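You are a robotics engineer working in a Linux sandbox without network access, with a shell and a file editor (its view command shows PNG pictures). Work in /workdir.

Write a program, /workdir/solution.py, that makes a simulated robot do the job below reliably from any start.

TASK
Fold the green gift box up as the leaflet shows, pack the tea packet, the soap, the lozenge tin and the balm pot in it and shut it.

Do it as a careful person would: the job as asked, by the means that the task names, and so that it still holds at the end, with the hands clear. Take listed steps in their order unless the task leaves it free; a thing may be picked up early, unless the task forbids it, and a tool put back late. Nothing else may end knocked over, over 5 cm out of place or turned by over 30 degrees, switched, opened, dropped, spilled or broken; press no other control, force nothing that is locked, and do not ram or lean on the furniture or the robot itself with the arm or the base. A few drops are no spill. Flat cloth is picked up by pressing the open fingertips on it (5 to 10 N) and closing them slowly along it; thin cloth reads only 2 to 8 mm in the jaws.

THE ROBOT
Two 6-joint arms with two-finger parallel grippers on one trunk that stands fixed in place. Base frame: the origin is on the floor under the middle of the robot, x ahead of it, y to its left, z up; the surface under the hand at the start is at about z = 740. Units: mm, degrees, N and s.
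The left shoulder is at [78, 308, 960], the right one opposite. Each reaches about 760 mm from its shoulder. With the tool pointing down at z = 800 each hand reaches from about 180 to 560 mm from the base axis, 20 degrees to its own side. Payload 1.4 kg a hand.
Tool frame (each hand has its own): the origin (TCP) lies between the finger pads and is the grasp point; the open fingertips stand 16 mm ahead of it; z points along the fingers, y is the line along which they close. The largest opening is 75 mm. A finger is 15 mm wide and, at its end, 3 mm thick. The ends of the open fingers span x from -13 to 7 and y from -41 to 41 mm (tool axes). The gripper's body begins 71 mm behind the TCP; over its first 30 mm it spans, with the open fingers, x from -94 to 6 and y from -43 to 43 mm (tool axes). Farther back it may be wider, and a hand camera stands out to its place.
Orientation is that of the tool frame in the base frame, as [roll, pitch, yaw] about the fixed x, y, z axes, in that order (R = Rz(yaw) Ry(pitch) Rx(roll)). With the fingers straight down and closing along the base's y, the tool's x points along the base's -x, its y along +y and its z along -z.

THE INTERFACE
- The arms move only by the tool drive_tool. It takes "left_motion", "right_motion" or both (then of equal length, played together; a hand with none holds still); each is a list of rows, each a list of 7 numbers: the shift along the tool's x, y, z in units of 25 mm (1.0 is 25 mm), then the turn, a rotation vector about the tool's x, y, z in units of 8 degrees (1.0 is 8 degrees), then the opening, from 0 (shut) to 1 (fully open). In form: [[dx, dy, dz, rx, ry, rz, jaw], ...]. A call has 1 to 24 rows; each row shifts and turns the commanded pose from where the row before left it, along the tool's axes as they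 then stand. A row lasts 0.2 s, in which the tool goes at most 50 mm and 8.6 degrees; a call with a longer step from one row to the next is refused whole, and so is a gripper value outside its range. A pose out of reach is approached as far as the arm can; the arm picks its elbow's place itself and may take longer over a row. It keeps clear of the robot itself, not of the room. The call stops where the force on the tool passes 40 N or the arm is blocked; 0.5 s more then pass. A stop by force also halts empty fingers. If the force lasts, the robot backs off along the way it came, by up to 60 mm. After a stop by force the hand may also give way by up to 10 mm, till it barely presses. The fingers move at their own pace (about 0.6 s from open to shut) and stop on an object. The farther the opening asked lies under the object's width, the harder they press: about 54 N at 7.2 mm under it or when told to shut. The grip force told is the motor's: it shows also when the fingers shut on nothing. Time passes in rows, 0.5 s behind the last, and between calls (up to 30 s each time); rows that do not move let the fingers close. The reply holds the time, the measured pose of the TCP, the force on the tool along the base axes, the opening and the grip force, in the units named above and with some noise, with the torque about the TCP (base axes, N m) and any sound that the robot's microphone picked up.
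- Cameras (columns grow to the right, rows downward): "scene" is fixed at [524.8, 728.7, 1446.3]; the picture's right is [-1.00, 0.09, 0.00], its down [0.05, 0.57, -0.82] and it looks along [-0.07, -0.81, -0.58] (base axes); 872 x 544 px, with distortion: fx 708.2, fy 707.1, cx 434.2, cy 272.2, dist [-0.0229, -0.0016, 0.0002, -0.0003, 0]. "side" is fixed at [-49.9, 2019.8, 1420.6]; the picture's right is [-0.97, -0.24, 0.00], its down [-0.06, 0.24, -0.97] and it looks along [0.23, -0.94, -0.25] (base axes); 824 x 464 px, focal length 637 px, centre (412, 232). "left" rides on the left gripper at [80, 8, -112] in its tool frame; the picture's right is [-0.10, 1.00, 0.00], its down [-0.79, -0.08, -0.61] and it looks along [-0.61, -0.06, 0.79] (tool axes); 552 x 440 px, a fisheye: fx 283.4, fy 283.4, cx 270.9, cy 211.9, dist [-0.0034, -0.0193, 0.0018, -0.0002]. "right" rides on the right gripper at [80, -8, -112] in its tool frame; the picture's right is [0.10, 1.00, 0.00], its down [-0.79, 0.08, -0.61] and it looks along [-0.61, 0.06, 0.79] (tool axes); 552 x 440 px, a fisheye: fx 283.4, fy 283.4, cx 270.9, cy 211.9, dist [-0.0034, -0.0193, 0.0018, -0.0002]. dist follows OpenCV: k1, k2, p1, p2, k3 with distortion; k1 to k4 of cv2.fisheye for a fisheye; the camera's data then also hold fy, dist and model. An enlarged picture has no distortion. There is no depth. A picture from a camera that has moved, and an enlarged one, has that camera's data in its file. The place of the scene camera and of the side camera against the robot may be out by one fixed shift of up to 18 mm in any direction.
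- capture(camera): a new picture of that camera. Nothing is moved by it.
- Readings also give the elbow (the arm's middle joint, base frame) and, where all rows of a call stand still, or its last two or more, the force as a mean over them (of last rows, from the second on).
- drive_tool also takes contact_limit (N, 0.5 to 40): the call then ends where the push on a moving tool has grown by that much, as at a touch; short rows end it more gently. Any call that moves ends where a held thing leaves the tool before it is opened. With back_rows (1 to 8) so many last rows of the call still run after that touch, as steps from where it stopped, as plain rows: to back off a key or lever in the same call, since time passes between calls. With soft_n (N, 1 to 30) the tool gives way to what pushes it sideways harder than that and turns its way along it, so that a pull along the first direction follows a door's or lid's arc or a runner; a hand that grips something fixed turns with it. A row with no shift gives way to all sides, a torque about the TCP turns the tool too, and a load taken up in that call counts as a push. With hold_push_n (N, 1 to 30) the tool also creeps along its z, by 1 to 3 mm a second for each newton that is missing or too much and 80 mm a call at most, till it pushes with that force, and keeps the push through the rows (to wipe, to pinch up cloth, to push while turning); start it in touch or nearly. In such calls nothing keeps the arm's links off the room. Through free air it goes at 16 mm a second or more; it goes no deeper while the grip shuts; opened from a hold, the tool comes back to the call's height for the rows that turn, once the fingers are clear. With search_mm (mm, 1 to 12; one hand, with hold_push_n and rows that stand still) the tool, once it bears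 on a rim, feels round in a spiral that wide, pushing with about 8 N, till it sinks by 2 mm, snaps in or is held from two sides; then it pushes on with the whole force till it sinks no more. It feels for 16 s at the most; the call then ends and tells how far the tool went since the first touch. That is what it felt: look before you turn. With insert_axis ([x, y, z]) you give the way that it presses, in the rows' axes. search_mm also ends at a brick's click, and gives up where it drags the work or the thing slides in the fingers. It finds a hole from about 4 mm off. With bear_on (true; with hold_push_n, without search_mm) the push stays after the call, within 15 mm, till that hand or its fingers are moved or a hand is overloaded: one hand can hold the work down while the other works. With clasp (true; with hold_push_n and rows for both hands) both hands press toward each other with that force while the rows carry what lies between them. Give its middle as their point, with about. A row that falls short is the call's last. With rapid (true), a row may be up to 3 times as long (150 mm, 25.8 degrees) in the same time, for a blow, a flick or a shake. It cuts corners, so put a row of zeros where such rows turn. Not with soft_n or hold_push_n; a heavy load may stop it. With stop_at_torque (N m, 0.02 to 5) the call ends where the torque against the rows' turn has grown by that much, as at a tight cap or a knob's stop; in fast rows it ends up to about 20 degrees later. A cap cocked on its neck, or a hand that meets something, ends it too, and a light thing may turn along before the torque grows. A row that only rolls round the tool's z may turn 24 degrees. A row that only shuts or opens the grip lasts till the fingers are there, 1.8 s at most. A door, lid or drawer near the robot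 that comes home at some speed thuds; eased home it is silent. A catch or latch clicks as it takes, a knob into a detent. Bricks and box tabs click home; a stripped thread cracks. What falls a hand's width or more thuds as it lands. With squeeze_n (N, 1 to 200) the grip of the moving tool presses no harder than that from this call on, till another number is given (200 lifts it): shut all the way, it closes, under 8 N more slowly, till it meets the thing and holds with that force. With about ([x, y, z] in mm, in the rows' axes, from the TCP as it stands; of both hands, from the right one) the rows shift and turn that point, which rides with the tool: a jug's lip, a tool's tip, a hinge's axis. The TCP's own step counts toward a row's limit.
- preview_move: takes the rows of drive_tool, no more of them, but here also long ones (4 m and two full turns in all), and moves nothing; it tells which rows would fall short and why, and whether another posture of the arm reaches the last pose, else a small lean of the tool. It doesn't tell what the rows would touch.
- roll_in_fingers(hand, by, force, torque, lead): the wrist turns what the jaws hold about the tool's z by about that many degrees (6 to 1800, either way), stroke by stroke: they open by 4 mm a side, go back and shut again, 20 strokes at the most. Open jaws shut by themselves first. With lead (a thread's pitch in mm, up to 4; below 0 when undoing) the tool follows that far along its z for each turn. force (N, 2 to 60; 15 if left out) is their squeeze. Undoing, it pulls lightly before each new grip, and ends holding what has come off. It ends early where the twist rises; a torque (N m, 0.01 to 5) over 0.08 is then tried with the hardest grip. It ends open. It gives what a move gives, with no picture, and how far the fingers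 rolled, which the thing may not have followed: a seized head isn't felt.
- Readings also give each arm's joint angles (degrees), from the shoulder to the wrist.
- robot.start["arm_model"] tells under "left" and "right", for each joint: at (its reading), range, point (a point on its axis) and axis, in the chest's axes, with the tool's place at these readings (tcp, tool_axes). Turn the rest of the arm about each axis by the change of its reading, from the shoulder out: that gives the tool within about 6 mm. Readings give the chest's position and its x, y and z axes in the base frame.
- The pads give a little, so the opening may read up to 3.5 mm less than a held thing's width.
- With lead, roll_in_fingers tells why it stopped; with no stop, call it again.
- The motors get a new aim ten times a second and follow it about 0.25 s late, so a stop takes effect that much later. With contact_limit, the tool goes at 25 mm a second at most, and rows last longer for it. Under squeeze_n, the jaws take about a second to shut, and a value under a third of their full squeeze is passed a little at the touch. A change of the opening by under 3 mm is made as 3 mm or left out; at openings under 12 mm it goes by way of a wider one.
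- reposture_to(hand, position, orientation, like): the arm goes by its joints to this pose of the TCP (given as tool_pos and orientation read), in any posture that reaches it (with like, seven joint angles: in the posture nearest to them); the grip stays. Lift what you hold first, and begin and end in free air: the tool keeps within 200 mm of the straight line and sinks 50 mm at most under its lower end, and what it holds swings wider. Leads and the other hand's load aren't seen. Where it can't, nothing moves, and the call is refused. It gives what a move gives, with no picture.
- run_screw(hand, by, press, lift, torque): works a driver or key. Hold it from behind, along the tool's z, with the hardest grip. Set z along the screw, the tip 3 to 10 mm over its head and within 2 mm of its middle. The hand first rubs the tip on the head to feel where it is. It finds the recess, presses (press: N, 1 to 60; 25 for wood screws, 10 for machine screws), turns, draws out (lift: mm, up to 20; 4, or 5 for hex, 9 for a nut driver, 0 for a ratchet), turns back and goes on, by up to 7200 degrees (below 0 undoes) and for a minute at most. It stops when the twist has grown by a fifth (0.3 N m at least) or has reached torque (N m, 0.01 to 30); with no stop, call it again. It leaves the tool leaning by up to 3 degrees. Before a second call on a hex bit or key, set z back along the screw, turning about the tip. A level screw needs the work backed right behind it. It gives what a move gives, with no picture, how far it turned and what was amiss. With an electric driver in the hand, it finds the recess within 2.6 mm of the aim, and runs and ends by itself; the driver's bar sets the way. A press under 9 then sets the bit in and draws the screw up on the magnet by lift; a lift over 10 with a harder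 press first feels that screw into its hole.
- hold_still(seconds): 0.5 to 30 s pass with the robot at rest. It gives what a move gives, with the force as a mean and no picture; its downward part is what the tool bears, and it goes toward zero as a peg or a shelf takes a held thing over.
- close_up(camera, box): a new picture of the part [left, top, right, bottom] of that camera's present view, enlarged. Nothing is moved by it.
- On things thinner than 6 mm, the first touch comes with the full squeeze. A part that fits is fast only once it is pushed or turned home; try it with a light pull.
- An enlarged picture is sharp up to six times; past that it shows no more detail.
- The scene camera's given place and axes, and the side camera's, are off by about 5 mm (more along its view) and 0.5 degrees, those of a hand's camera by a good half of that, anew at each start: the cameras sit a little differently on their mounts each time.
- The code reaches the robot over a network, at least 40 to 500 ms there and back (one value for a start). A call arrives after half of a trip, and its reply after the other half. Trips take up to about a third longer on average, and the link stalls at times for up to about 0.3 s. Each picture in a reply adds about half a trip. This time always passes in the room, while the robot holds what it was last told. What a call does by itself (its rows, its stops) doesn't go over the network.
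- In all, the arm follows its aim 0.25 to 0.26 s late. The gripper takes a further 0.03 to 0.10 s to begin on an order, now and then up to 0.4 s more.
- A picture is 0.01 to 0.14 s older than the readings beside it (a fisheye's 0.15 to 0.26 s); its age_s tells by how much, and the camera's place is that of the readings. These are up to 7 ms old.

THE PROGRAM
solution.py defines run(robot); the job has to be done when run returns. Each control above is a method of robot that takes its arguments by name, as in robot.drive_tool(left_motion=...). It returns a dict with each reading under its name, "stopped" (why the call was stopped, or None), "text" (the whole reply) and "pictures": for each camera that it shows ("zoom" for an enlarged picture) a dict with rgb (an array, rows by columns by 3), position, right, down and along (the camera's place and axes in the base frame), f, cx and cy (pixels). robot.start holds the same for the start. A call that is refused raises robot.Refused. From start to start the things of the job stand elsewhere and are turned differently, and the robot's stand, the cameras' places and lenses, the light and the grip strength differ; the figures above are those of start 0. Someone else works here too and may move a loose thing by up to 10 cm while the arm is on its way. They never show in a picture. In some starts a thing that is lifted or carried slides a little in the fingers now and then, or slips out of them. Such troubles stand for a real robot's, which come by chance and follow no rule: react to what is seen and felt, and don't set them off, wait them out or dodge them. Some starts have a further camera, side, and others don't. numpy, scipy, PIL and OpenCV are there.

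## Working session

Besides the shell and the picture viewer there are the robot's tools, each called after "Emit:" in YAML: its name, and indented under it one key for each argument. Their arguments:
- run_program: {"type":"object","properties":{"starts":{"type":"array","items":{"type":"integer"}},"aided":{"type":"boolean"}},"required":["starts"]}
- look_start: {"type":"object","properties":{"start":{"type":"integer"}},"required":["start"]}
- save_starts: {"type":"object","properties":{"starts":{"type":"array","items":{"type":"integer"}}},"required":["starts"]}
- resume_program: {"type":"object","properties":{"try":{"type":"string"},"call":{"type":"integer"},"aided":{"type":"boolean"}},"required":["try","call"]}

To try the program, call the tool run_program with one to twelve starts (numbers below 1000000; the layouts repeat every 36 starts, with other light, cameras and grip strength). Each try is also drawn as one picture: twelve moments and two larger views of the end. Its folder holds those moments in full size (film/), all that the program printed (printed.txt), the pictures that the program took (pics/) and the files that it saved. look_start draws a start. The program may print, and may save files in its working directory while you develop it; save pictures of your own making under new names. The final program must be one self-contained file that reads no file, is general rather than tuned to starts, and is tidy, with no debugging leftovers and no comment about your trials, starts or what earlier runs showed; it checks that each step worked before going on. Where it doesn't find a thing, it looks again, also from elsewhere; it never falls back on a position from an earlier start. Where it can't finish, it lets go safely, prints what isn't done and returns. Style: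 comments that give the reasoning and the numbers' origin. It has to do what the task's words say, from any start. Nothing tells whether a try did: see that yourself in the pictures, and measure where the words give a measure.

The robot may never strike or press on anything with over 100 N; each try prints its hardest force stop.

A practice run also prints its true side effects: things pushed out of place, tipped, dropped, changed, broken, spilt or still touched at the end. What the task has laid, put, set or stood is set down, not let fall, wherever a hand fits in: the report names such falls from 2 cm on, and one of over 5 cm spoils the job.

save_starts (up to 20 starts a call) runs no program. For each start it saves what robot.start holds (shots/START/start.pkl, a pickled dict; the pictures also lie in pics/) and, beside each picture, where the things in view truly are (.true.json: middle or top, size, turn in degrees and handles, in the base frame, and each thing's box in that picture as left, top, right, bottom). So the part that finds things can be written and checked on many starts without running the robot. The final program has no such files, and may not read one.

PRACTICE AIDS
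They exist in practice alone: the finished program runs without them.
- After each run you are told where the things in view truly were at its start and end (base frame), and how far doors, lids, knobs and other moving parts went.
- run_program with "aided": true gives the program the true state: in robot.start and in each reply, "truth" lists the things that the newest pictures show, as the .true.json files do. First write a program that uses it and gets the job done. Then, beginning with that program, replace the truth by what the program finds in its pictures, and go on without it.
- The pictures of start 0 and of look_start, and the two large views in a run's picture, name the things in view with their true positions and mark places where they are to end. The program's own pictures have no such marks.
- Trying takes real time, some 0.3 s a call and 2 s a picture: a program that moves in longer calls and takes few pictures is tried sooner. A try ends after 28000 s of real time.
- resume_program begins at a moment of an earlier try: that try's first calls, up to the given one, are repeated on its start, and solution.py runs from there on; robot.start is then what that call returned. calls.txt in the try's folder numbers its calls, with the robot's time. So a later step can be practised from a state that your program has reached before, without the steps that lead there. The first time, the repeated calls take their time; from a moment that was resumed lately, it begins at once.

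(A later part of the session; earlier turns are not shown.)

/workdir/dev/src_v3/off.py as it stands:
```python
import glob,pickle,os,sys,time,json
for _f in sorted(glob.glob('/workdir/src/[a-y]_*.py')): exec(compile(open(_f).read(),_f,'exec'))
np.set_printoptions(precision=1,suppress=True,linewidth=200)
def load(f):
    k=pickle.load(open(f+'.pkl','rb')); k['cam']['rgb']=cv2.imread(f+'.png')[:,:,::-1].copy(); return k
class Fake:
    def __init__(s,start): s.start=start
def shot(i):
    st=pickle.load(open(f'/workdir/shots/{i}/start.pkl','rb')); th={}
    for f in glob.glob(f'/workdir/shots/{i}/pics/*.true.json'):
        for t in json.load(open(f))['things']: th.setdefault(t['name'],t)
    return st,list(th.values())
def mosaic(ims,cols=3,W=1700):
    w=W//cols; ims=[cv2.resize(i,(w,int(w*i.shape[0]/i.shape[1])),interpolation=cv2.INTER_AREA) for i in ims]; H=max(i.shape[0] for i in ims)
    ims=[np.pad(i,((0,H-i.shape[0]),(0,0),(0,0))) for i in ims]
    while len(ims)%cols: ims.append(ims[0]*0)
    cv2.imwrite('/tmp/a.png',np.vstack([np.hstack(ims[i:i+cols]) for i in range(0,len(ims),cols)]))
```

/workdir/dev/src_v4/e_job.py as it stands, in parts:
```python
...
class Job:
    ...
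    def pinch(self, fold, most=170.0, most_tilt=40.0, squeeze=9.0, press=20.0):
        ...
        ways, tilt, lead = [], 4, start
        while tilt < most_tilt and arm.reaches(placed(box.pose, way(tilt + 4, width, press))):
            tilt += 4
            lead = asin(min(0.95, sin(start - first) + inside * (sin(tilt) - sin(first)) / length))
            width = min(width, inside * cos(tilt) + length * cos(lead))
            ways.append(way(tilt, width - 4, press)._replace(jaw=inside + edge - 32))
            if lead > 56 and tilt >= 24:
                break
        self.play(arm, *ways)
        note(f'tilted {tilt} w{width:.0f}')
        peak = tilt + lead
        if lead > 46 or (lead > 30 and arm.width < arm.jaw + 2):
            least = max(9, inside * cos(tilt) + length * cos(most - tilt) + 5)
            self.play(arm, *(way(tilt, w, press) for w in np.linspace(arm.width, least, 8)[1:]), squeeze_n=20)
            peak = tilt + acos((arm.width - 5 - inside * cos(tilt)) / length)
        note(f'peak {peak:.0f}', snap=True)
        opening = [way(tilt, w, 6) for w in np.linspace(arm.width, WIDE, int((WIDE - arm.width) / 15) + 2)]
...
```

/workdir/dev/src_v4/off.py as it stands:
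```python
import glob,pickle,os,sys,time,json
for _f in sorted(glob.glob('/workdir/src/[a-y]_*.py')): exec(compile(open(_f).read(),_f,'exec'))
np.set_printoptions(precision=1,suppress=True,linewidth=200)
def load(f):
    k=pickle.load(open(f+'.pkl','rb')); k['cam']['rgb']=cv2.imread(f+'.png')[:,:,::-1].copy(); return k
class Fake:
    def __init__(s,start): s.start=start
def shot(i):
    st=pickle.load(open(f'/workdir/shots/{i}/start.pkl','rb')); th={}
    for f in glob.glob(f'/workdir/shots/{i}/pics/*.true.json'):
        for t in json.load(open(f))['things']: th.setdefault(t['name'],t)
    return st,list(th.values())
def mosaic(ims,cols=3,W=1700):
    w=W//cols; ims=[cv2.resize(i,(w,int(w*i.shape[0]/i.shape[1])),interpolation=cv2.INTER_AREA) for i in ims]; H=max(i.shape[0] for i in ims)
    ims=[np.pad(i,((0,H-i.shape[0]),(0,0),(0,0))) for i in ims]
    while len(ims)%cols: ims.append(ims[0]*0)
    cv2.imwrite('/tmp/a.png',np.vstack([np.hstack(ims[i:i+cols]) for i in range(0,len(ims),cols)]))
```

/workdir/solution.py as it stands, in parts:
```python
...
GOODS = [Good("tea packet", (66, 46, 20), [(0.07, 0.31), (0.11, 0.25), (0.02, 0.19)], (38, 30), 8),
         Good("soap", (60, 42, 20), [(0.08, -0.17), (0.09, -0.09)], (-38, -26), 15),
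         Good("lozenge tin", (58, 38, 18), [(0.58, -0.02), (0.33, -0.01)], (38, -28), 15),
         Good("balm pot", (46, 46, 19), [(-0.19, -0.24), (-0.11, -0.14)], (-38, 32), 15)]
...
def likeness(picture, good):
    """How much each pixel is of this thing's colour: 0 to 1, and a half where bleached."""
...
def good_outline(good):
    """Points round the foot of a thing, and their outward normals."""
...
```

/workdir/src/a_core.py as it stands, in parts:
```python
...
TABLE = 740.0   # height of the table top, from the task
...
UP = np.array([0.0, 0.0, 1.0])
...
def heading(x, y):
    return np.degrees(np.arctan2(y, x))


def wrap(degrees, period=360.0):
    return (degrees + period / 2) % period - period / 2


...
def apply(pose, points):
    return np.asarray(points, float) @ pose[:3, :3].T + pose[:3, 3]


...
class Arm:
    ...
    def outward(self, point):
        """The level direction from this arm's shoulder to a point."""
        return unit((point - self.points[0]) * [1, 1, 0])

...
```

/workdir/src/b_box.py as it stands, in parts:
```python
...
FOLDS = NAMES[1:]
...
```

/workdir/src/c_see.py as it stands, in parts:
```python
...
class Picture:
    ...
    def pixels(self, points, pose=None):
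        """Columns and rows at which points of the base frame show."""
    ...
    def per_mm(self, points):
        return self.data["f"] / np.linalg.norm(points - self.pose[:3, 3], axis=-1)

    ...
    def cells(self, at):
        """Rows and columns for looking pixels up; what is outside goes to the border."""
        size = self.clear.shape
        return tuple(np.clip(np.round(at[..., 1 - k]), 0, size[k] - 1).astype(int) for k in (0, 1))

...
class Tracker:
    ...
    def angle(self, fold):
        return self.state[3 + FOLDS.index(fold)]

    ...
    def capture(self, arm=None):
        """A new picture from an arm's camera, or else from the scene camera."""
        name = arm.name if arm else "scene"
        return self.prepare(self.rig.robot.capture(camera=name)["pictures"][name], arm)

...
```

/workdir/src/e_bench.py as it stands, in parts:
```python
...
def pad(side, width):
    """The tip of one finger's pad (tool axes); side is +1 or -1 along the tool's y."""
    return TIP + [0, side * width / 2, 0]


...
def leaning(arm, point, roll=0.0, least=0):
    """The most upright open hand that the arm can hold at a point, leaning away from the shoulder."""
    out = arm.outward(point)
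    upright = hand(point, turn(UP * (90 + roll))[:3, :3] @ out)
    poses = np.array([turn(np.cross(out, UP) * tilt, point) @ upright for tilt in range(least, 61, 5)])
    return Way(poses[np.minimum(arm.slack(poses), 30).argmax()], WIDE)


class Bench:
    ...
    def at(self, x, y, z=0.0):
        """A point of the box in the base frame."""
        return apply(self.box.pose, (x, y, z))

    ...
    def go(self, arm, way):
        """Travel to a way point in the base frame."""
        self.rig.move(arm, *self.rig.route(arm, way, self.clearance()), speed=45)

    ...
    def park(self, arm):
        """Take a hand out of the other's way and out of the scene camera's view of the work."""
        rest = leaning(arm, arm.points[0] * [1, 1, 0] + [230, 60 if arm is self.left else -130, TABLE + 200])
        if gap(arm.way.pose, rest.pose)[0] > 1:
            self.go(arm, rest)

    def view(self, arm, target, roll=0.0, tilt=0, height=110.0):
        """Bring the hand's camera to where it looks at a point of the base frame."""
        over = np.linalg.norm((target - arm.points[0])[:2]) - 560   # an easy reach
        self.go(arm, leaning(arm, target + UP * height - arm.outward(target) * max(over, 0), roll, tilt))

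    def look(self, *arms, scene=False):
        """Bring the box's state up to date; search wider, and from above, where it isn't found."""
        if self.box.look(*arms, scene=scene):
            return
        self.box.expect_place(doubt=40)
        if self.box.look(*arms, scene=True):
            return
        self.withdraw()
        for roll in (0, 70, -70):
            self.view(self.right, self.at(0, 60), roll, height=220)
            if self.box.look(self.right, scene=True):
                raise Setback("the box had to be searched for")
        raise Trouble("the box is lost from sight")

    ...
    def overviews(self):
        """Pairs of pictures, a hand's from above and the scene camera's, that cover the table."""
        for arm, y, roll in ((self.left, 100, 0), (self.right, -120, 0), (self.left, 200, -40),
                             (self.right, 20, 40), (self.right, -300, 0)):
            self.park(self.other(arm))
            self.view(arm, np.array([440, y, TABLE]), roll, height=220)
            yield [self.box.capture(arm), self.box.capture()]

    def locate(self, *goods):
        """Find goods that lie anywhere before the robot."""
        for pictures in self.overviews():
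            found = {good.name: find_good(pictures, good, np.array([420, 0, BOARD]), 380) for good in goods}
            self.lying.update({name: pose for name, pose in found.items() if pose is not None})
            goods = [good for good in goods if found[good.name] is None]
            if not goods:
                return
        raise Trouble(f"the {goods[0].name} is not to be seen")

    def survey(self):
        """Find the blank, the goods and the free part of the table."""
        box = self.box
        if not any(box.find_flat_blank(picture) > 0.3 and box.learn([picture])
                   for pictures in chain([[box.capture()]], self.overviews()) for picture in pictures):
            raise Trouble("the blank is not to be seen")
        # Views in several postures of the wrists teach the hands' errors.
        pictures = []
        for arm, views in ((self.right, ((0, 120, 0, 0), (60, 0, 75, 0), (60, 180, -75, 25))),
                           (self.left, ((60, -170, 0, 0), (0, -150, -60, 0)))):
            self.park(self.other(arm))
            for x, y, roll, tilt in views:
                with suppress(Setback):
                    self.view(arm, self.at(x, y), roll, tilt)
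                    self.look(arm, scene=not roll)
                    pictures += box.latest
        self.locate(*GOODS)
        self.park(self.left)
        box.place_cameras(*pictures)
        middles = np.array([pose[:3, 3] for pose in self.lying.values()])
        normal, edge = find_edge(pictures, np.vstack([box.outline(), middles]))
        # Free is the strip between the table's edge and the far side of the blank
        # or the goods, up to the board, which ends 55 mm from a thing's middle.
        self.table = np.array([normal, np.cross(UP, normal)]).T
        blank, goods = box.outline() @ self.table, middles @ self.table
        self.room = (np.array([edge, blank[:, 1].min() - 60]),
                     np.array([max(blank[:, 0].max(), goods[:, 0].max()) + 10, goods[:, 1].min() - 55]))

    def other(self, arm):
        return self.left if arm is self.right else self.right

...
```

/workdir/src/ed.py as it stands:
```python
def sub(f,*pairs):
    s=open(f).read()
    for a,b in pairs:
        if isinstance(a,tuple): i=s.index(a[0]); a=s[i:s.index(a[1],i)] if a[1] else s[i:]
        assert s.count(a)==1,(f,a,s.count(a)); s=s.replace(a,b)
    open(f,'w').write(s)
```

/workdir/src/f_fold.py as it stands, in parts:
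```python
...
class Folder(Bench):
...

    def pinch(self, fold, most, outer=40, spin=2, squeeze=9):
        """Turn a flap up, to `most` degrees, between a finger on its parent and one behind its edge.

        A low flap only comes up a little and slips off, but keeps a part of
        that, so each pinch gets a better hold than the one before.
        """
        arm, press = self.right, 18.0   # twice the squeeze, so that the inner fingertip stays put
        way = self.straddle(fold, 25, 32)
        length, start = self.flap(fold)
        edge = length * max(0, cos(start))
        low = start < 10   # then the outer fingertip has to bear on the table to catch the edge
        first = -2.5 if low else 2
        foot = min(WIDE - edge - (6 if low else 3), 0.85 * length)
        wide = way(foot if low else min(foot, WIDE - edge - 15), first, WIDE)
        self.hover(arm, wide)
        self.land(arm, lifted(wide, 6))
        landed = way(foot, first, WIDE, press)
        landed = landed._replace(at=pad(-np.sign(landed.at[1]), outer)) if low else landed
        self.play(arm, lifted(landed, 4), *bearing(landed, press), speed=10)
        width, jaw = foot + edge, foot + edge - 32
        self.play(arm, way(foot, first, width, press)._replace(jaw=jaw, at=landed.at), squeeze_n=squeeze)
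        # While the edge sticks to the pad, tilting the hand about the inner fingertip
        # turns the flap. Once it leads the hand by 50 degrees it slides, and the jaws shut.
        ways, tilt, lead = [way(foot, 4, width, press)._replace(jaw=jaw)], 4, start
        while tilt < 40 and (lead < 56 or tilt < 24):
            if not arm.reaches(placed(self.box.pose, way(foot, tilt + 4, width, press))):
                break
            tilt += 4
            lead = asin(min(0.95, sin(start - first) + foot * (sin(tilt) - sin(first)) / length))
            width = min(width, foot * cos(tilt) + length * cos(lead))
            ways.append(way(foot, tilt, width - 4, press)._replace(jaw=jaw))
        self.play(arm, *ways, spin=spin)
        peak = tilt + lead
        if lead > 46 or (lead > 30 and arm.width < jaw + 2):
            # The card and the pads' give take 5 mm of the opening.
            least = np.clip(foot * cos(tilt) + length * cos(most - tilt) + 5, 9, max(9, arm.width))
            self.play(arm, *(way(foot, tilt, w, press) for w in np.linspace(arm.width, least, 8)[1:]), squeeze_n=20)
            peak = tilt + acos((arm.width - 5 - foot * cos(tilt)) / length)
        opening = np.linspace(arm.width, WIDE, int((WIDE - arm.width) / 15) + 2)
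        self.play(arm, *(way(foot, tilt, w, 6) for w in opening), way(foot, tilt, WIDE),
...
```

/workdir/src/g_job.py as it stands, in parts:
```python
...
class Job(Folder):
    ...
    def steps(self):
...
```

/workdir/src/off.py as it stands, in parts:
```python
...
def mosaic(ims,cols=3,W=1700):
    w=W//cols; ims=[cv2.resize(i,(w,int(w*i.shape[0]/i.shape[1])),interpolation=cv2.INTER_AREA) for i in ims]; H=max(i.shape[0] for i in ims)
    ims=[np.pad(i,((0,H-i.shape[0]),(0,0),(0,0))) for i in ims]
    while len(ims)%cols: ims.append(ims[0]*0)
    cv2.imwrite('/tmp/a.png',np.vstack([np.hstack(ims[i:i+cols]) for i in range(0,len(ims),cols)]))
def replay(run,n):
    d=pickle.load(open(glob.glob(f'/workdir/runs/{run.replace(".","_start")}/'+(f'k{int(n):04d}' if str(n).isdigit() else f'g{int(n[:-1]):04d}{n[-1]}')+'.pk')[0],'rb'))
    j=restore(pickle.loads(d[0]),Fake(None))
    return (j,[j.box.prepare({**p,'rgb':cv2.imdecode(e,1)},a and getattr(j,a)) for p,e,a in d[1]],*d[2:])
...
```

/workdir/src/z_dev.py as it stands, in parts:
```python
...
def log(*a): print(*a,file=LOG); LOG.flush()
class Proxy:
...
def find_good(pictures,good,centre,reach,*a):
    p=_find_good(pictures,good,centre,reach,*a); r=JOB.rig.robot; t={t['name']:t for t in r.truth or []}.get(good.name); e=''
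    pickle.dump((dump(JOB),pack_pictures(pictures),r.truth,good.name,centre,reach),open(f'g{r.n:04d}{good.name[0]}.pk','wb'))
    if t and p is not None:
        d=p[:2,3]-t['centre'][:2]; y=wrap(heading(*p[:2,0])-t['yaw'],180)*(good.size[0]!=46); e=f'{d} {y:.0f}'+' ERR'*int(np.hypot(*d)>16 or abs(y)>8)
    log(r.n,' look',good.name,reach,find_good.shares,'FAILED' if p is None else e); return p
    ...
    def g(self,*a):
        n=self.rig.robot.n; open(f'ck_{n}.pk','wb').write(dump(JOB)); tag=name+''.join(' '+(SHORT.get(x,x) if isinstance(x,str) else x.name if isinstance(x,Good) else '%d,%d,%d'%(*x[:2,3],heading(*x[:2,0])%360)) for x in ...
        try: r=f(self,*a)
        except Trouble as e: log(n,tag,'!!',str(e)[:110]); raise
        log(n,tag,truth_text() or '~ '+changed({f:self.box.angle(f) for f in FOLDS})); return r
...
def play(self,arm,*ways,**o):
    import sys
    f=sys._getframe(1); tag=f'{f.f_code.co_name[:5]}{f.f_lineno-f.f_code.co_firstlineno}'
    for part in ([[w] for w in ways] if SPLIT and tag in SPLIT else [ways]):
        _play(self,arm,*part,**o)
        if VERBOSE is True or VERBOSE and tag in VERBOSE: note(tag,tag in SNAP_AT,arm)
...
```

Emit:
run_program:
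  starts: [9,14,20,32,1,2]
  aided: true

```text
start 9: the program ran to its end; ended at 163 s after 115 calls; force stops 0; side effects: none; picture: runs/056_start9/film.png
truly, at the start (base frame, mm): green gift box middle [473.0, -202.0, 741.0], turned 166.0 degrees; tea packet middle [390.0, 62.0, 758.0], turned -97.0 degrees; green gift box inside top [473.0, -204.0, 742.0], turned 166.0 degrees; soap middle [405.0, 157.0, 758.0], turned -97.0 degrees; lozenge tin middle [488.0, 144.0, 757.0], turned -97.0 degrees; balm pot middle [473.0, 50.0, 757.0], turned -99.0 degrees; green gift box right side middle [366.0, -175.0, 741.0], turned to 0.0 degrees (shut 90.0, open 0.0); green gift box right back ear middle [342.0, -272.0, 741.0], turned to 0.0 degrees (shut 90.0, open 0.0); green gift box right front ear middle [391.0, -77.0, 741.0], turned to -0.0 degrees (shut 90.0, open 0.0); goods board middle [439.0, 103.0, 744.0], turned -99.0 degrees; green gift box back wall middle [449.0, -299.0, 741.0], turned to -0.0 degrees (shut 90.0, open 0.0); green gift box front wall middle [498.0, -105.0, 741.0], turned to -0.0 degrees (shut 90.0, open 0.0); green gift box wall top middle [504.0, -79.0, 741.0], turned to -0.0 degrees (shut 90.0, open 0.0); green gift box right lid wing middle [327.0, -370.0, 741.0], turned to 0.0 degrees (shut 90.0, open 0.0); green gift box inner wall middle [511.0, -53.0, 741.0], turned to -0.0 degrees (shut 90.0, open 0.0); green gift box lid middle [425.0, -392.0, 741.0], turned to 0.0 degrees (shut 90.0, open 0.0)
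truly, at the end (base frame, mm): green gift box middle [453.0, -223.0, 741.0], turned 166.0 degrees; tea packet middle [390.0, 62.0, 758.0], turned -97.0 degrees; green gift box inside top [452.0, -224.0, 743.0], turned 166.0 degrees; soap middle [405.0, 157.0, 758.0], turned -97.0 degrees; lozenge tin middle [488.0, 144.0, 757.0], turned -97.0 degrees; balm pot middle [473.0, 50.0, 757.0], turned -99.0 degrees; green gift box lid flap middle [382.0, -500.0, 747.0], turned to 16.0 degrees (shut 90.0, open 0.0); green gift box lid middle [405.0, -412.0, 741.0], turned to 0.0 degrees (shut 90.0, open 0.0); green gift box left lid wing middle [501.0, -440.0, 745.0], turned to 11.8 degrees (shut 90.0, open 0.0); green gift box right lid wing middle [306.0, -391.0, 741.0], turned to 0.1 degrees (shut 90.0, open 0.0); green gift box back wall middle [428.0, -320.0, 741.0], turned to -0.0 degrees (shut 90.0, open 0.0); green gift box left back ear middle [535.0, -346.0, 743.0], turned to 0.0 degrees (shut 90.0, open 0.0); green gift box right back ear middle [322.0, -292.0, 745.0], turned to 0.0 degrees (shut 90.0, open 0.0); green gift box left side middle [560.0, -250.0, 743.0], turned to 4.4 degrees (shut 90.0, open 0.0); green gift box right side middle [346.0, -196.0, 745.0], turned to 8.4 degrees (shut 90.0, open 0.0); goods board middle [439.0, 103.0, 744.0], turned -99.0 degrees
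truly, parts that move: green gift box right side turns from 90 (shut) to 0 (open) degrees: 0 at the start, 0 to 8.4 on the way, 8.4 at the end; green gift box right back ear turns from 90 (shut) to 0 (open) degrees: 0 at the start, 0 to 0 on the way, 0 at the end; green gift box right front ear turns from 90 (shut) to 0 (open) degrees: -0 at the start, -0 to -0 on the way, 0 at the end; green gift box back wall turns from 90 (shut) to 0 (open) degrees: -0 at the start, -0.1 to -0 on the way, -0 at the end; green gift box front wall turns from 90 (shut) to 0 (open) degrees: -0 at the start, -0 to 0.1 on the way, -0 at the end; green gift box wall top turns from 90 (shut) to 0 (open) degrees: -0 at the start, -0 to 0.9 on the way, 0.9 at the end; green gift box right lid wing turns from 90 (shut) to 0 (open) degrees: 0 at the start, 0 to 0.1 on the way, 0.1 at the end; green gift box inner wall turns from 90 (shut) to 0 (open) degrees: -0 at the start, -0.1 to 6.6 on the way, 6.6 at the end

start 14: the program ran to its end; ended at 172 s after 116 calls; force stops 0; side effects: none; picture: runs/056_start14/film.png
truly, at the start (base frame, mm): green gift box middle [493.0, -234.0, 741.0], turned 163.0 degrees; tea packet middle [427.0, 47.0, 758.0], turned -85.0 degrees; green gift box inside top [493.0, -235.0, 742.0], turned 163.0 degrees; soap middle [422.0, 143.0, 758.0], turned -85.0 degrees; lozenge tin middle [506.0, 147.0, 757.0], turned -85.0 degrees; balm pot middle [511.0, 51.0, 757.0], turned -87.0 degrees; green gift box right side middle [387.0, -201.0, 741.0], turned to 0.0 degrees (shut 90.0, open 0.0); green gift box right back ear middle [358.0, -296.0, 741.0], turned to 0.0 degrees (shut 90.0, open 0.0); green gift box back wall middle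 [463.0, -330.0, 741.0], turned to -0.0 degrees (shut 90.0, open 0.0); green gift box right front ear middle [418.0, -104.0, 741.0], turned to -0.0 degrees (shut 90.0, open 0.0); green gift box right lid wing middle [338.0, -394.0, 741.0], turned to 0.0 degrees (shut 90.0, open 0.0); green gift box front wall middle [523.0, -139.0, 741.0], turned to -0.0 degrees (shut 90.0, open 0.0); green gift box lid middle [435.0, -421.0, 741.0], turned to -0.0 degrees (shut 90.0, open 0.0); green gift box wall top middle [531.0, -113.0, 741.0], turned to -0.0 degrees (shut 90.0, open 0.0); green gift box inner wall middle [539.0, -87.0, 741.0], turned to -0.0 degrees (shut 90.0, open 0.0); green gift box left side middle [599.0, -267.0, 741.0], turned to -0.0 degrees (shut 90.0, open 0.0)
truly, at the end (base frame, mm): green gift box middle [470.0, -230.0, 741.0], turned 164.0 degrees; tea packet middle [427.0, 47.0, 758.0], turned -85.0 degrees; green gift box inside top [469.0, -232.0, 743.0], turned 164.0 degrees; soap middle [422.0, 143.0, 758.0], turned -85.0 degrees; lozenge tin middle [506.0, 147.0, 757.0], turned -85.0 degrees; balm pot middle [511.0, 51.0, 757.0], turned -87.0 degrees; green gift box lid flap middle [389.0, -505.0, 744.0], turned to 6.7 degrees (shut 90.0, open 0.0); green gift box lid middle [414.0, -418.0, 741.0], turned to 0.0 degrees (shut 90.0, open 0.0); green gift box left lid wing middle [510.0, -449.0, 743.0], turned to 5.9 degrees (shut 90.0, open 0.0); green gift box right lid wing middle [317.0, -393.0, 745.0], turned to 12.8 degrees (shut 90.0, open 0.0); green gift box back wall middle [441.0, -326.0, 741.0], turned to -0.0 degrees (shut 90.0, open 0.0); green gift box left back ear middle [547.0, -357.0, 742.0], turned to 0.1 degrees (shut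 90.0, open 0.0); green gift box right back ear middle [336.0, -295.0, 745.0], turned to 0.0 degrees (shut 90.0, open 0.0); green gift box left side middle [576.0, -262.0, 742.0], turned to 1.4 degrees (shut 90.0, open 0.0); green gift box right side middle [364.0, -199.0, 745.0], turned to 7.8 degrees (shut 90.0, open 0.0); goods board middle [466.0, 97.0, 744.0], turned -87.0 degrees
truly, parts that move: green gift box right side turns from 90 (shut) to 0 (open) degrees: 0 at the start, 0 to 7.8 on the way, 7.8 at the end; green gift box right back ear turns from 90 (shut) to 0 (open) degrees: 0 at the start, 0 to 0 on the way, 0 at the end; green gift box back wall turns from 90 (shut) to 0 (open) degrees: -0 at the start, -0.1 to 0.1 on the way, -0 at the end; green gift box right front ear turns from 90 (shut) to 0 (open) degrees: -0 at the start, -0 to -0 on the way, 0 at the end; green gift box right lid wing turns from 90 (shut) to 0 (open) degrees: 0 at the start, 0 to 12.8 on the way, 12.8 at the end; green gift box front wall turns from 90 (shut) to 0 (open) degrees: -0 at the start, -0 to 0.1 on the way, -0 at the end; green gift box lid turns from 90 (shut) to 0 (open) degrees: -0 at the start, -0 to -0 on the way, 0 at the end; green gift box wall top turns from 90 (shut) to 0 (open) degrees: -0 at the start, -0 to 0.2 on the way, 0.2 at the end

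start 20: the program ran to its end; ended at 169 s after 100 calls; force stops 0; side effects: none; picture: runs/056_start20/film.png
truly, at the start (base frame, mm): green gift box middle [286.0, -210.0, 741.0], turned -178.0 degrees; tea packet middle [242.0, 127.0, 758.0], turned -115.0 degrees; green gift box inside top [286.0, -212.0, 742.0], turned -178.0 degrees; soap middle [285.0, 213.0, 758.0], turned -115.0 degrees; lozenge tin middle [360.0, 175.0, 757.0], turned -115.0 degrees; balm pot middle [317.0, 90.0, 757.0], turned -117.0 degrees; green gift box front wall middle [283.0, -110.0, 741.0], turned to -0.0 degrees (shut 90.0, open 0.0); green gift box wall top middle [282.0, -83.0, 741.0], turned to -0.0 degrees (shut 90.0, open 0.0); green gift box inner wall middle [282.0, -56.0, 741.0], turned to -0.0 degrees (shut 90.0, open 0.0); green gift box left front ear middle [393.0, -105.0, 741.0], turned to -0.0 degrees (shut 90.0, open 0.0); green gift box left side middle [397.0, -207.0, 741.0], turned to 0.0 degrees (shut 90.0, open 0.0); green gift box right front ear middle [173.0, -111.0, 741.0], turned to -0.0 degrees (shut 90.0, open 0.0); goods board middle [301.0, 151.0, 744.0], turned -117.0 degrees; green gift box right side middle [175.0, -213.0, 741.0], turned to 0.0 degrees (shut 90.0, open 0.0); green gift box back wall middle [289.0, -310.0, 741.0], turned to -0.0 degrees (shut 90.0, open 0.0); green gift box left back ear middle [399.0, -306.0, 741.0], turned to 0.0 degrees (shut 90.0, open 0.0)
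truly, at the end (base frame, mm): green gift box middle [277.0, -190.0, 741.0], turned -176.0 degrees; tea packet middle [242.0, 127.0, 758.0], turned -115.0 degrees; green gift box inside top [277.0, -192.0, 743.0], turned -176.0 degrees; soap middle [285.0, 213.0, 758.0], turned -115.0 degrees; lozenge tin middle [360.0, 175.0, 757.0], turned -115.0 degrees; balm pot middle [317.0, 90.0, 757.0], turned -117.0 degrees; green gift box lid flap middle [295.0, -475.0, 748.0], turned to 20.0 degrees (shut 90.0, open 0.0); green gift box lid middle [289.0, -385.0, 741.0], turned to 0.0 degrees (shut 90.0, open 0.0); green gift box left lid wing middle [390.0, -382.0, 741.0], turned to 0.4 degrees (shut 90.0, open 0.0); green gift box right lid wing middle [189.0, -395.0, 741.0], turned to 0.1 degrees (shut 90.0, open 0.0); green gift box back wall middle [284.0, -290.0, 741.0], turned to -0.0 degrees (shut 90.0, open 0.0); green gift box left back ear middle [394.0, -283.0, 741.0], turned to 0.1 degrees (shut 90.0, open 0.0); green gift box right back ear middle [173.0, -296.0, 741.0], turned to 0.1 degrees (shut 90.0, open 0.0); goods board middle [301.0, 151.0, 744.0], turned -117.0 degrees; leaflet middle [563.0, -320.0, 873.0], turned -92.0 degrees; green gift box left side middle [388.0, -183.0, 741.0], turned to 0.1 degrees (shut 90.0, open 0.0)
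truly, parts that move: green gift box front wall turns from 90 (shut) to 0 (open) degrees: -0 at the start, -0 to 0.1 on the way, 0 at the end; green gift box wall top turns from 90 (shut) to 0 (open) degrees: -0 at the start, -0 to -0 on the way, -0 at the end; green gift box inner wall turns from 90 (shut) to 0 (open) degrees: -0 at the start, -0 to -0 on the way, -0 at the end; green gift box left front ear turns from 90 (shut) to 0 (open) degrees: -0 at the start, -0 to -0 on the way, 0 at the end; green gift box left side turns from 90 (shut) to 0 (open) degrees: 0 at the start, 0 to 0.1 on the way, 0.1 at the end; green gift box right front ear turns from 90 (shut) to 0 (open) degrees: -0 at the start, -0 to 0.2 on the way, 0.2 at the end; green gift box right side turns from 90 (shut) to 0 (open) degrees: 0 at the start, 0 to 0 on the way, 0 at the end; green gift box back wall turns from 90 (shut) to 0 (open) degrees: -0 at the start, -0 to -0 on the way, -0 at the end

start 32: the program ran to its end; ended at 129 s after 91 calls; force stops 0; side effects: none; picture: runs/056_start32/film.png
truly, at the start (base frame, mm): green gift box middle [309.0, -162.0, 741.0], turned 110.0 degrees; tea packet middle [485.0, 75.0, 758.0], turned -139.0 degrees; green gift box inside top [307.0, -163.0, 742.0], turned 110.0 degrees; soap middle [560.0, 135.0, 758.0], turned -139.0 degrees; lozenge tin middle [612.0, 69.0, 757.0], turned -139.0 degrees; balm pot middle [538.0, 9.0, 757.0], turned -141.0 degrees; green gift box back wall middle [215.0, -197.0, 741.0], turned to -0.0 degrees (shut 90.0, open 0.0); green gift box right side middle [270.0, -58.0, 741.0], turned to 0.0 degrees (shut 90.0, open 0.0); green gift box left side middle [347.0, -266.0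, 741.0], turned to 0.0 degrees (shut 90.0, open 0.0); green gift box front wall middle [403.0, -128.0, 741.0], turned to -0.0 degrees (shut 90.0, open 0.0); green gift box right back ear middle [177.0, -93.0, 741.0], turned to 0.0 degrees (shut 90.0, open 0.0); green gift box left back ear middle [254.0, -300.0, 741.0], turned to 0.0 degrees (shut 90.0, open 0.0); green gift box wall top middle [428.0, -118.0, 741.0], turned to -0.0 degrees (shut 90.0, open 0.0); green gift box right front ear middle [366.0, -23.0, 741.0], turned to -0.0 degrees (shut 90.0, open 0.0); green gift box left front ear middle [443.0, -231.0, 741.0], turned to -0.0 degrees (shut 90.0, open 0.0); green gift box inner wall middle [453.0, -109.0, 741.0], turned to -0.0 degrees (shut 90.0, open 0.0)
truly, at the end (base frame, mm): green gift box middle [273.0, -71.0, 741.0], turned 123.0 degrees; tea packet middle [485.0, 75.0, 758.0], turned -139.0 degrees; green gift box inside top [272.0, -72.0, 743.0], turned 123.0 degrees; soap middle [560.0, 135.0, 758.0], turned -139.0 degrees; lozenge tin middle [612.0, 69.0, 757.0], turned -139.0 degrees; balm pot middle [538.0, 9.0, 757.0], turned -141.0 degrees; green gift box back wall middle [189.0, -126.0, 741.0], turned to 0.0 degrees (shut 90.0, open 0.0); green gift box right side middle [213.0, 22.0, 741.0], turned to 0.1 degrees (shut 90.0, open 0.0); green gift box left side middle [333.0, -163.0, 748.0], turned to 16.9 degrees (shut 90.0, open 0.0); green gift box front wall middle [357.0, -17.0, 741.0], turned to 0.0 degrees (shut 90.0, open 0.0); green gift box right back ear middle [130.0, -33.0, 741.0], turned to 0.1 degrees (shut 90.0, open 0.0); green gift box left back ear middle [249.0, -217.0, 748.0], turned to 0.0 degrees (shut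 90.0, open 0.0); green gift box wall top middle [380.0, -2.0, 741.0], turned to 0.2 degrees (shut 90.0, open 0.0); green gift box right front ear middle [298.0, 77.0, 741.0], turned to 0.1 degrees (shut 90.0, open 0.0); green gift box left front ear middle [418.0, -108.0, 748.0], turned to -0.0 degrees (shut 90.0, open 0.0); green gift box lid middle [109.0, -177.0, 741.0], turned to -0.0 degrees (shut 90.0, open 0.0)
truly, parts that move: green gift box back wall turns from 90 (shut) to 0 (open) degrees: -0 at the start, -0 to -0 on the way, 0 at the end; green gift box right side turns from 90 (shut) to 0 (open) degrees: 0 at the start, 0 to 0.1 on the way, 0.1 at the end; green gift box left side turns from 90 (shut) to 0 (open) degrees: 0 at the start, 0 to 16.9 on the way, 16.9 at the end; green gift box front wall turns from 90 (shut) to 0 (open) degrees: -0 at the start, -0 to 0.1 on the way, 0 at the end; green gift box right back ear turns from 90 (shut) to 0 (open) degrees: 0 at the start, 0 to 0.1 on the way, 0.1 at the end; green gift box left back ear turns from 90 (shut) to 0 (open) degrees: 0 at the start, 0 to 0 on the way, 0 at the end; green gift box wall top turns from 90 (shut) to 0 (open) degrees: -0 at the start, -0 to 0.3 on the way, 0.2 at the end; green gift box right front ear turns from 90 (shut) to 0 (open) degrees: -0 at the start, -0 to 0.1 on the way, 0.1 at the end

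start 1: the program ran to its end; ended at 209 s after 121 calls; force stops 0; side effects: none; picture: runs/056_start1/film.png
truly, at the start (base frame, mm): green gift box middle [489.0, -212.0, 741.0], turned -163.0 degrees; tea packet middle [388.0, 76.0, 758.0], turned -92.0 degrees; green gift box inside top [490.0, -213.0, 742.0], turned -163.0 degrees; soap middle [395.0, 172.0, 758.0], turned -92.0 degrees; lozenge tin middle [478.0, 166.0, 757.0], turned -92.0 degrees; balm pot middle [472.0, 70.0, 757.0], turned -94.0 degrees; green gift box right front ear middle [354.0, -148.0, 741.0], turned to -0.0 degrees (shut 90.0, open 0.0); green gift box right side middle [384.0, -245.0, 741.0], turned to 0.0 degrees (shut 90.0, open 0.0); goods board middle [433.0, 121.0, 744.0], turned -94.0 degrees; green gift box front wall middle [460.0, -116.0, 741.0], turned to -0.0 degrees (shut 90.0, open 0.0); green gift box wall top middle [451.0, -91.0, 741.0], turned to -0.0 degrees (shut 90.0, open 0.0); green gift box inner wall middle [443.0, -65.0, 741.0], turned to -0.0 degrees (shut 90.0, open 0.0); green gift box right back ear middle [414.0, -340.0, 741.0], turned to 0.0 degrees (shut 90.0, open 0.0); green gift box back wall middle [519.0, -307.0, 741.0], turned to -0.0 degrees (shut 90.0, open 0.0); green gift box left front ear middle [564.0, -82.0, 741.0], turned to -0.0 degrees (shut 90.0, open 0.0); green gift box left side middle [595.0, -179.0, 741.0], turned to 0.0 degrees (shut 90.0, open 0.0)
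truly, at the end (base frame, mm): green gift box middle [368.0, -186.0, 741.0], turned -159.0 degrees; tea packet middle [388.0, 76.0, 758.0], turned -92.0 degrees; green gift box inside top [368.0, -187.0, 743.0], turned -159.0 degrees; soap middle [395.0, 172.0, 758.0], turned -92.0 degrees; lozenge tin middle [478.0, 166.0, 757.0], turned -92.0 degrees; balm pot middle [472.0, 70.0, 757.0], turned -94.0 degrees; green gift box lid flap middle [470.0, -452.0, 751.0], turned to 28.0 degrees (shut 90.0, open 0.0); green gift box lid middle [438.0, -369.0, 741.0], turned to -0.0 degrees (shut 90.0, open 0.0); green gift box left lid wing middle [533.0, -336.0, 743.0], turned to 4.3 degrees (shut 90.0, open 0.0); green gift box right lid wing middle [345.0, -408.0, 741.0], turned to 0.2 degrees (shut 90.0, open 0.0); green gift box back wall middle [404.0, -279.0, 741.0], turned to 0.0 degrees (shut 90.0, open 0.0); green gift box left back ear middle [507.0, -239.0, 741.0], turned to 0.0 degrees (shut 90.0, open 0.0); green gift box right back ear middle [301.0, -318.0, 743.0], turned to 0.0 degrees (shut 90.0, open 0.0); green gift box left side middle [471.0, -146.0, 741.0], turned to 0.1 degrees (shut 90.0, open 0.0); green gift box right side middle [265.0, -226.0, 743.0], turned to 3.5 degrees (shut 90.0, open 0.0); goods board middle [433.0, 121.0, 744.0], turned -94.0 degrees
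truly, parts that move: green gift box right front ear turns from 90 (shut) to 0 (open) degrees: -0 at the start, -0 to 0.1 on the way, 0.1 at the end; green gift box right side turns from 90 (shut) to 0 (open) degrees: 0 at the start, 0 to 3.5 on the way, 3.5 at the end; green gift box front wall turns from 90 (shut) to 0 (open) degrees: -0 at the start, -0 to -0 on the way, 0 at the end; green gift box wall top turns from 90 (shut) to 0 (open) degrees: -0 at the start, -0 to 0.3 on the way, 0.2 at the end; green gift box inner wall turns from 90 (shut) to 0 (open) degrees: -0 at the start, -0 to 5.7 on the way, 5.7 at the end; green gift box right back ear turns from 90 (shut) to 0 (open) degrees: 0 at the start, 0 to 0 on the way, 0 at the end; green gift box back wall turns from 90 (shut) to 0 (open) degrees: -0 at the start, -0.1 to -0 on the way, 0 at the end; green gift box left front ear turns from 90 (shut) to 0 (open) degrees: -0 at the start, -0 to 0.2 on the way, 0.1 at the end

start 2: the program ran to its end; ended at 173 s after 124 calls; force stops 0; side effects: none; picture: runs/056_start2/film.png
truly, at the start (base frame, mm): green gift box middle [470.0, -248.0, 741.0], turned 151.0 degrees; tea packet middle [397.0, 56.0, 758.0], turned -82.0 degrees; green gift box inside top [469.0, -250.0, 742.0], turned 151.0 degrees; soap middle [387.0, 151.0, 758.0], turned -82.0 degrees; lozenge tin middle [471.0, 160.0, 757.0], turned -82.0 degrees; balm pot middle [481.0, 64.0, 757.0], turned -84.0 degrees; green gift box right side middle [373.0, -195.0, 741.0], turned to 0.0 degrees (shut 90.0, open 0.0); green gift box right back ear middle [326.0, -282.0, 741.0], turned to 0.0 degrees (shut 90.0, open 0.0); green gift box right front ear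 middle [423.0, -106.0, 741.0], turned to -0.0 degrees (shut 90.0, open 0.0); green gift box back wall middle [422.0, -336.0, 741.0], turned to -0.0 degrees (shut 90.0, open 0.0); green gift box right lid wing middle [286.0, -374.0, 741.0], turned to 0.0 degrees (shut 90.0, open 0.0); green gift box front wall middle [518.0, -161.0, 741.0], turned to -0.0 degrees (shut 90.0, open 0.0); green gift box lid middle [376.0, -420.0, 741.0], turned to -0.0 degrees (shut 90.0, open 0.0); green gift box wall top middle [531.0, -137.0, 741.0], turned to -0.0 degrees (shut 90.0, open 0.0); green gift box inner wall middle [544.0, -113.0, 741.0], turned to -0.0 degrees (shut 90.0, open 0.0); green gift box left side middle [567.0, -302.0, 741.0], turned to -0.0 degrees (shut 90.0, open 0.0)
truly, at the end (base frame, mm): green gift box middle [484.0, -306.0, 741.0], turned 149.0 degrees; tea packet middle [397.0, 56.0, 758.0], turned -82.0 degrees; green gift box inside top [483.0, -307.0, 743.0], turned 149.0 degrees; soap middle [387.0, 151.0, 758.0], turned -82.0 degrees; lozenge tin middle [471.0, 160.0, 757.0], turned -82.0 degrees; balm pot middle [481.0, 64.0, 757.0], turned -84.0 degrees; green gift box lid flap middle [338.0, -552.0, 748.0], turned to 18.9 degrees (shut 90.0, open 0.0); green gift box lid middle [384.0, -474.0, 741.0], turned to 0.0 degrees (shut 90.0, open 0.0); green gift box left lid wing middle [468.0, -527.0, 749.0], turned to 25.9 degrees (shut 90.0, open 0.0); green gift box right lid wing middle [296.0, -426.0, 741.0], turned to 0.2 degrees (shut 90.0, open 0.0); green gift box back wall middle [433.0, -392.0, 741.0], turned to 0.0 degrees (shut 90.0, open 0.0); green gift box left back ear middle [528.0, -447.0, 741.0], turned to 0.1 degrees (shut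 90.0, open 0.0); green gift box right back ear middle [339.0, -335.0, 747.0], turned to 0.0 degrees (shut 90.0, open 0.0); green gift box left side middle [579.0, -362.0, 741.0], turned to 0.1 degrees (shut 90.0, open 0.0); green gift box right side middle [389.0, -250.0, 747.0], turned to 13.0 degrees (shut 90.0, open 0.0); goods board middle [434.0, 108.0, 744.0], turned -84.0 degrees
truly, parts that move: green gift box right side turns from 90 (shut) to 0 (open) degrees: 0 at the start, 0 to 13 on the way, 13 at the end; green gift box right back ear turns from 90 (shut) to 0 (open) degrees: 0 at the start, 0 to 0 on the way, 0 at the end; green gift box right front ear turns from 90 (shut) to 0 (open) degrees: -0 at the start, -0 to -0 on the way, 0 at the end; green gift box back wall turns from 90 (shut) to 0 (open) degrees: -0 at the start, -0.1 to -0 on the way, 0 at the end; green gift box right lid wing turns from 90 (shut) to 0 (open) degrees: 0 at the start, 0 to 0.3 on the way, 0.2 at the end; green gift box front wall turns from 90 (shut) to 0 (open) degrees: -0 at the start, -0 to -0 on the way, -0 at the end; green gift box lid turns from 90 (shut) to 0 (open) degrees: -0 at the start, -0 to -0 on the way, 0 at the end; green gift box wall top turns from 90 (shut) to 0 (open) degrees: -0 at the start, -0 to 0.2 on the way, 0.1 at the end
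```

```bash
cd /workdir/src && for d in ../runs/056*; do echo; echo "== $d"; grep -E "room|FAILED|TROUBLE|Error|!!|^end|soap.*ERR|tin.*ERR|pot.*ERR|packet.*ERR" $d/log.txt | cut -c1-90 | cut -d'#' -f1 | tr '\n' ';'; python3 - $d <<'E'
import sys,re
for l in open(sys.argv[1]+'/log.txt'):
    w=l.split()
    if not w: continue
    if w[0]=='COMBO': print('\n ',*w[1:],end=' : '); f=w[1]
    elif w[0]=='RESULT': print('=>',w[1],end='')
    elif len(w)>1 and re.fullmatch(r'pinch\d+',w[1]): print(re.search(r'w\d+/\d+',l)[0],*re.findall(r'\b(?:%s|top):(-?\d+)'%f,l),end=', ')
E
done
```

```text
== ../runs/056_start1
19  look soap 380 [0.19, 0.06, 0.13] FAILED;23  look soap 380 [0.34, 0.33, 0.21] [-17.   -2.7] -89 ERR;23 room 2 250 -604 664 -1;end 121 207.5 real 320;
  inn 25 2 6 : w69/5, w35/0 6, => 6.5
  rs 75 2 6 : w63/15, w36/0 3, => 2.8
  ls 25 2 12 : w62/10, w37/0, => 0.1
  rw 75 8 6 : w69/4, w36/0, => 0.9
  lw 75 8 12 : w64/11, w39/0 4, => 2.9
  tuc 25 8 12 : w67/13, w40/5 43, => 29.5
== ../runs/056_start14
19  look tea packet 380 [0.74, 0.36, 0.22] [-17.7  -1.6] -1 ERR;19  look soap 380 [0.22, 0.28, 0.67] [-23.7 -11.6] 86 ERR;19  look lozenge tin 380 [0.57, 0.23, 0.31] [-20.   -2.3] 0 ERR;19  look balm pot 380 [0.5, 0.18, 0.18] [-20.9  -0.3] 0 ERR;20 room 3 293 -636 631 -31;end 116 171.7 real 280;
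  inn 25 8 6 : w72/5, w36/0, => 0.8
  rs 75 8 12 : w66/0, w38/0 8, => 7.3
  ls 75 2 6 : w68/10, w37/0, => 1.3
  rw 75 2 12 : w68/15, w38/0 13, => 14.3
  lw 25 2 12 : w63/12, w37/0 6, => 3.4
  tuc 75 8 6 : w64/4, w38/0 7, => 5.3
== ../runs/056_start2
19  look soap 380 [0.16] FAILED;23 room 4 235 -644 623 -32;end 124 172.5 real 278;
  inn 75 2 6 : w68/6, w38/0, => 1.6
  rs 75 2 12 : w67/6, w37/0 13, => 12.9
  ls 75 8 6 : w67/4, w36/0, => 0.1
  rw 75 8 12 : w74/14, w37/0, => 1.1
  lw 25 8 12 : w64/3, w38/0 26, => 25.0
  tuc 25 2 12 : w66/11, w35/0 19, => 18.6
== ../runs/056_start20
18 room -1 113 -579 429 37;18 pinch inn !! a hand fell short of its way;28 pinch rs !! a hand fell short of its way;61 pinch rw !! a hand fell short of its way;end 100 167.3 real 223;
  inn 25 2 6 : => 0.3
  rs 75 2 12 : => -0.2
  ls 25 8 6 : w69/4, w36/0, => -0.6
  rw 25 2 12 : => -0.4
  lw 75 8 6 : w67/4, w37/0, => 1.3
  tuc 75 8 12 : w64/11, w36/0 20, => 18.8
== ../runs/056_start32
16 room -50 122 -237 501 365;55 pinch rw !! a hand fell short of its way;69 pinch lw !! a hand fell short of its way;77 pinch tuc !! a hand fell short of its way;end 91 128.4 real 192;
  inn 75 2 6 : w66/4, w36/0, => 0.4
  rs 75 2 12 : w63/10, w37/0, => -0.2
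  ls 25 8 12 : w68/4, w38/0 17, => 16.3
  rw 25 2 6 : => -0.1
  lw 75 8 12 : => -0.1
  tuc 25 8 6 : => 0.0
== ../runs/056_start9
20 room 2 270 -593 638 -16;end 115 163.1 real 256;
  inn 25 8 12 : w63/9, w37/0 7, => 7.6
  rs 75 2 12 : w66/2, w36/0 8, => 7.8
  ls 25 8 6 : w61/9, w37/0 4, => 5.1
  rw 75 2 6 : w66/16, w37/0, => 4.2
  lw 75 8 12 : w62/11, w37/0 12, => 9.9
  tuc 25 2 12 : w64/13, w38/0 16, => 17.8
```

```bash
cd /workdir/src && python3 - <<'E'
from ed import sub
sub('f_fold.py',("def pinch(self, fold, most, outer=40, spin=2, squeeze=9):","def pinch(self, fold, most):"),
("arm, press = self.right, 18.0   # twice the squeeze, so that the inner fingertip stays put","arm, press, squeeze = self.right, 22.0, 14   # pressed harder than pulled, the inner fingertip stays put"),
("pad(-np.sign(landed.at[1]), outer))","pad(-np.sign(landed.at[1]), 30))"),("self.play(arm, *ways, spin=spin)","self.play(arm, *ways)"))
E
cat > t10.py <<'E'
# t10.py run.start/NNx ... : replay goods searches, draw
from off import *
ims=[]
for a in sys.argv[1:]:
    run,n=a.split('/'); j,ps,t,name,c,reach=replay(run,n); g=[g for g in GOODS if g.name==name][0]; T={x['name']:x for x in t}
    p=find_good(ps,g,c,reach); print(a,find_good.shares,None if p is None else (p[:2,3]-T[name]['centre'][:2],round(wrap(heading(*p[:2,0])-T[name]['yaw'],180))))
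    for q in ps:
        u=q.pixels(np.array(T[name]['centre'],float)); r=int(90*q.per_mm(np.array(T[name]['centre'],float))); im=np.uint8(q.rgb[:,:,::-1]*(.6+.4*q.clear[...,None])); lk=np.uint8(255*likeness(q,g))[...,None].repeat(3,2)
        top=q.pixels(np.array(T[name]['centre'],float)+[0,0,10]); v=q.rgb[q.cells(top)]; print('  ',v,np.round(100*-np.diff(v)/(v.sum()+15)))
        for i in(im,lk):
            o=cv2.resize(cv2.getRectSubPix(i,(2*r,2*r),tuple(u)),(300,300))
            if p is not None:
                for w in q.pixels(apply(p,good_outline(g)[0]+UP*g.size[2])): cv2.circle(o,tuple(int(x) for x in (w-u)*150/r+150),1,(0,0,255),-1)
            ims.append(o)
mosaic(ims,8,1760)
E
python3 t10.py 056.1/19s 056.1/23s 056.14/19s 056.2/19s
```

```text
056.1/19s [0.19, 0.08, 0.06] None
   [92. 67. 51.] [11.  7.]
   [138. 136. 156.] [ 0. -4.]
056.1/23s [0.46, 0.33, 0.21] (array([-15.3,   7.3]), 2)
   [114.  98. 159.] [  4. -16.]
   [157. 151. 168.] [ 1. -3.]
056.14/19s [0.22, 0.28, 0.67] (array([-23.7, -12. ]), 87)
   [200. 172. 238.] [  4. -11.]
   [72. 63. 60.] [4. 1.]
056.2/19s [0.16] None
   [104.  70.  47.] [14. 10.]
   [214. 173. 151.] [7. 4.]
```

View /tmp/a.png

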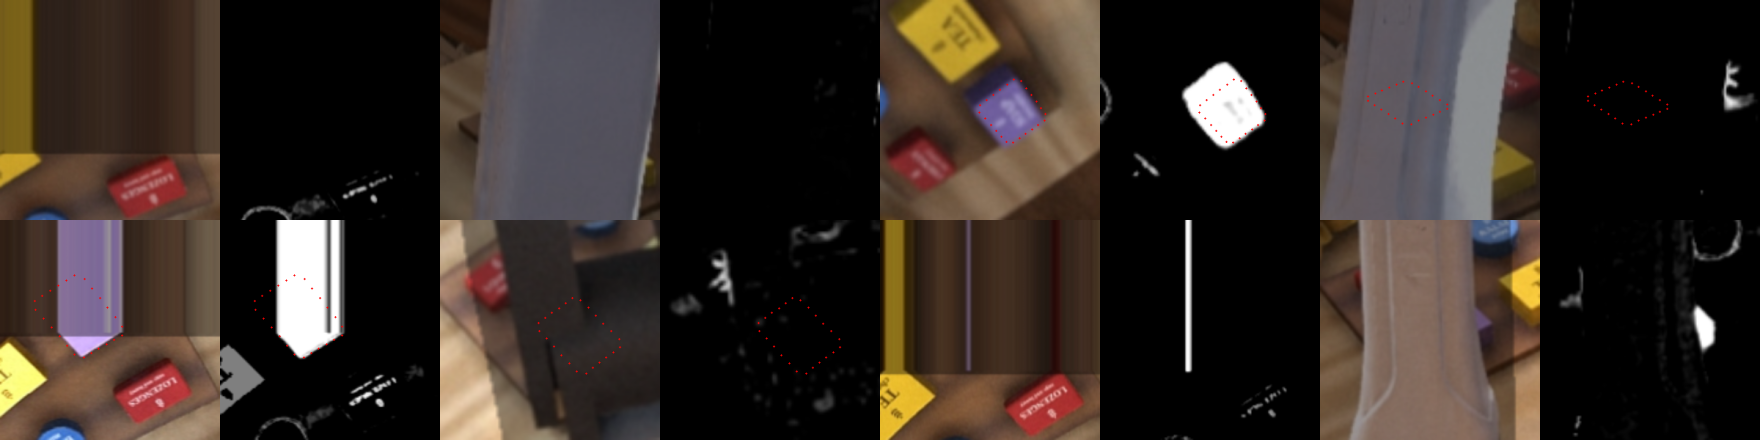

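```bash
cd /workdir/src && python3 - <<'E'
from ed import sub
sub('e_bench.py',(('''        over = np.linalg.norm((target''',"    def look("),'''        # The camera looks ahead by about 35 degrees, and 560 mm is an easy reach.
        back = max(0.7 * (height - 110), np.linalg.norm((target - arm.points[0])[:2]) - 560)
        self.go(arm, leaning(arm, target + UP * height - arm.outward(target) * back, roll, tilt))

'''),
(('''        for arm, y, roll in ((self.left, 100''',"    def locate"),'''        self.park(self.left)
        self.park(self.right)
        scene = self.box.capture()
        for arm, y, roll in ((self.left, 100, 0), (self.right, -120, 0), (self.left, 200, -40),
                             (self.right, 20, 40), (self.right, -300, 0)):
            self.park(self.other(arm))
            self.view(arm, np.array([440, y, TABLE]), roll, height=220)
            yield [self.box.capture(arm), scene]

'''))
E
cat > e1.py <<'E'
def script(j):
    global VERBOSE,TRUTH
    j.box.loose|={f for f in FOLDS if j.box.angle(f)>5}
    VERBOSE=('roll_33','roll_34','creas13'); TRUTH=True
    for what,step in j.steps()[3:]: step()
E
./mk e1.py 051.0 292
```

```text
resume 051_start0 292
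```

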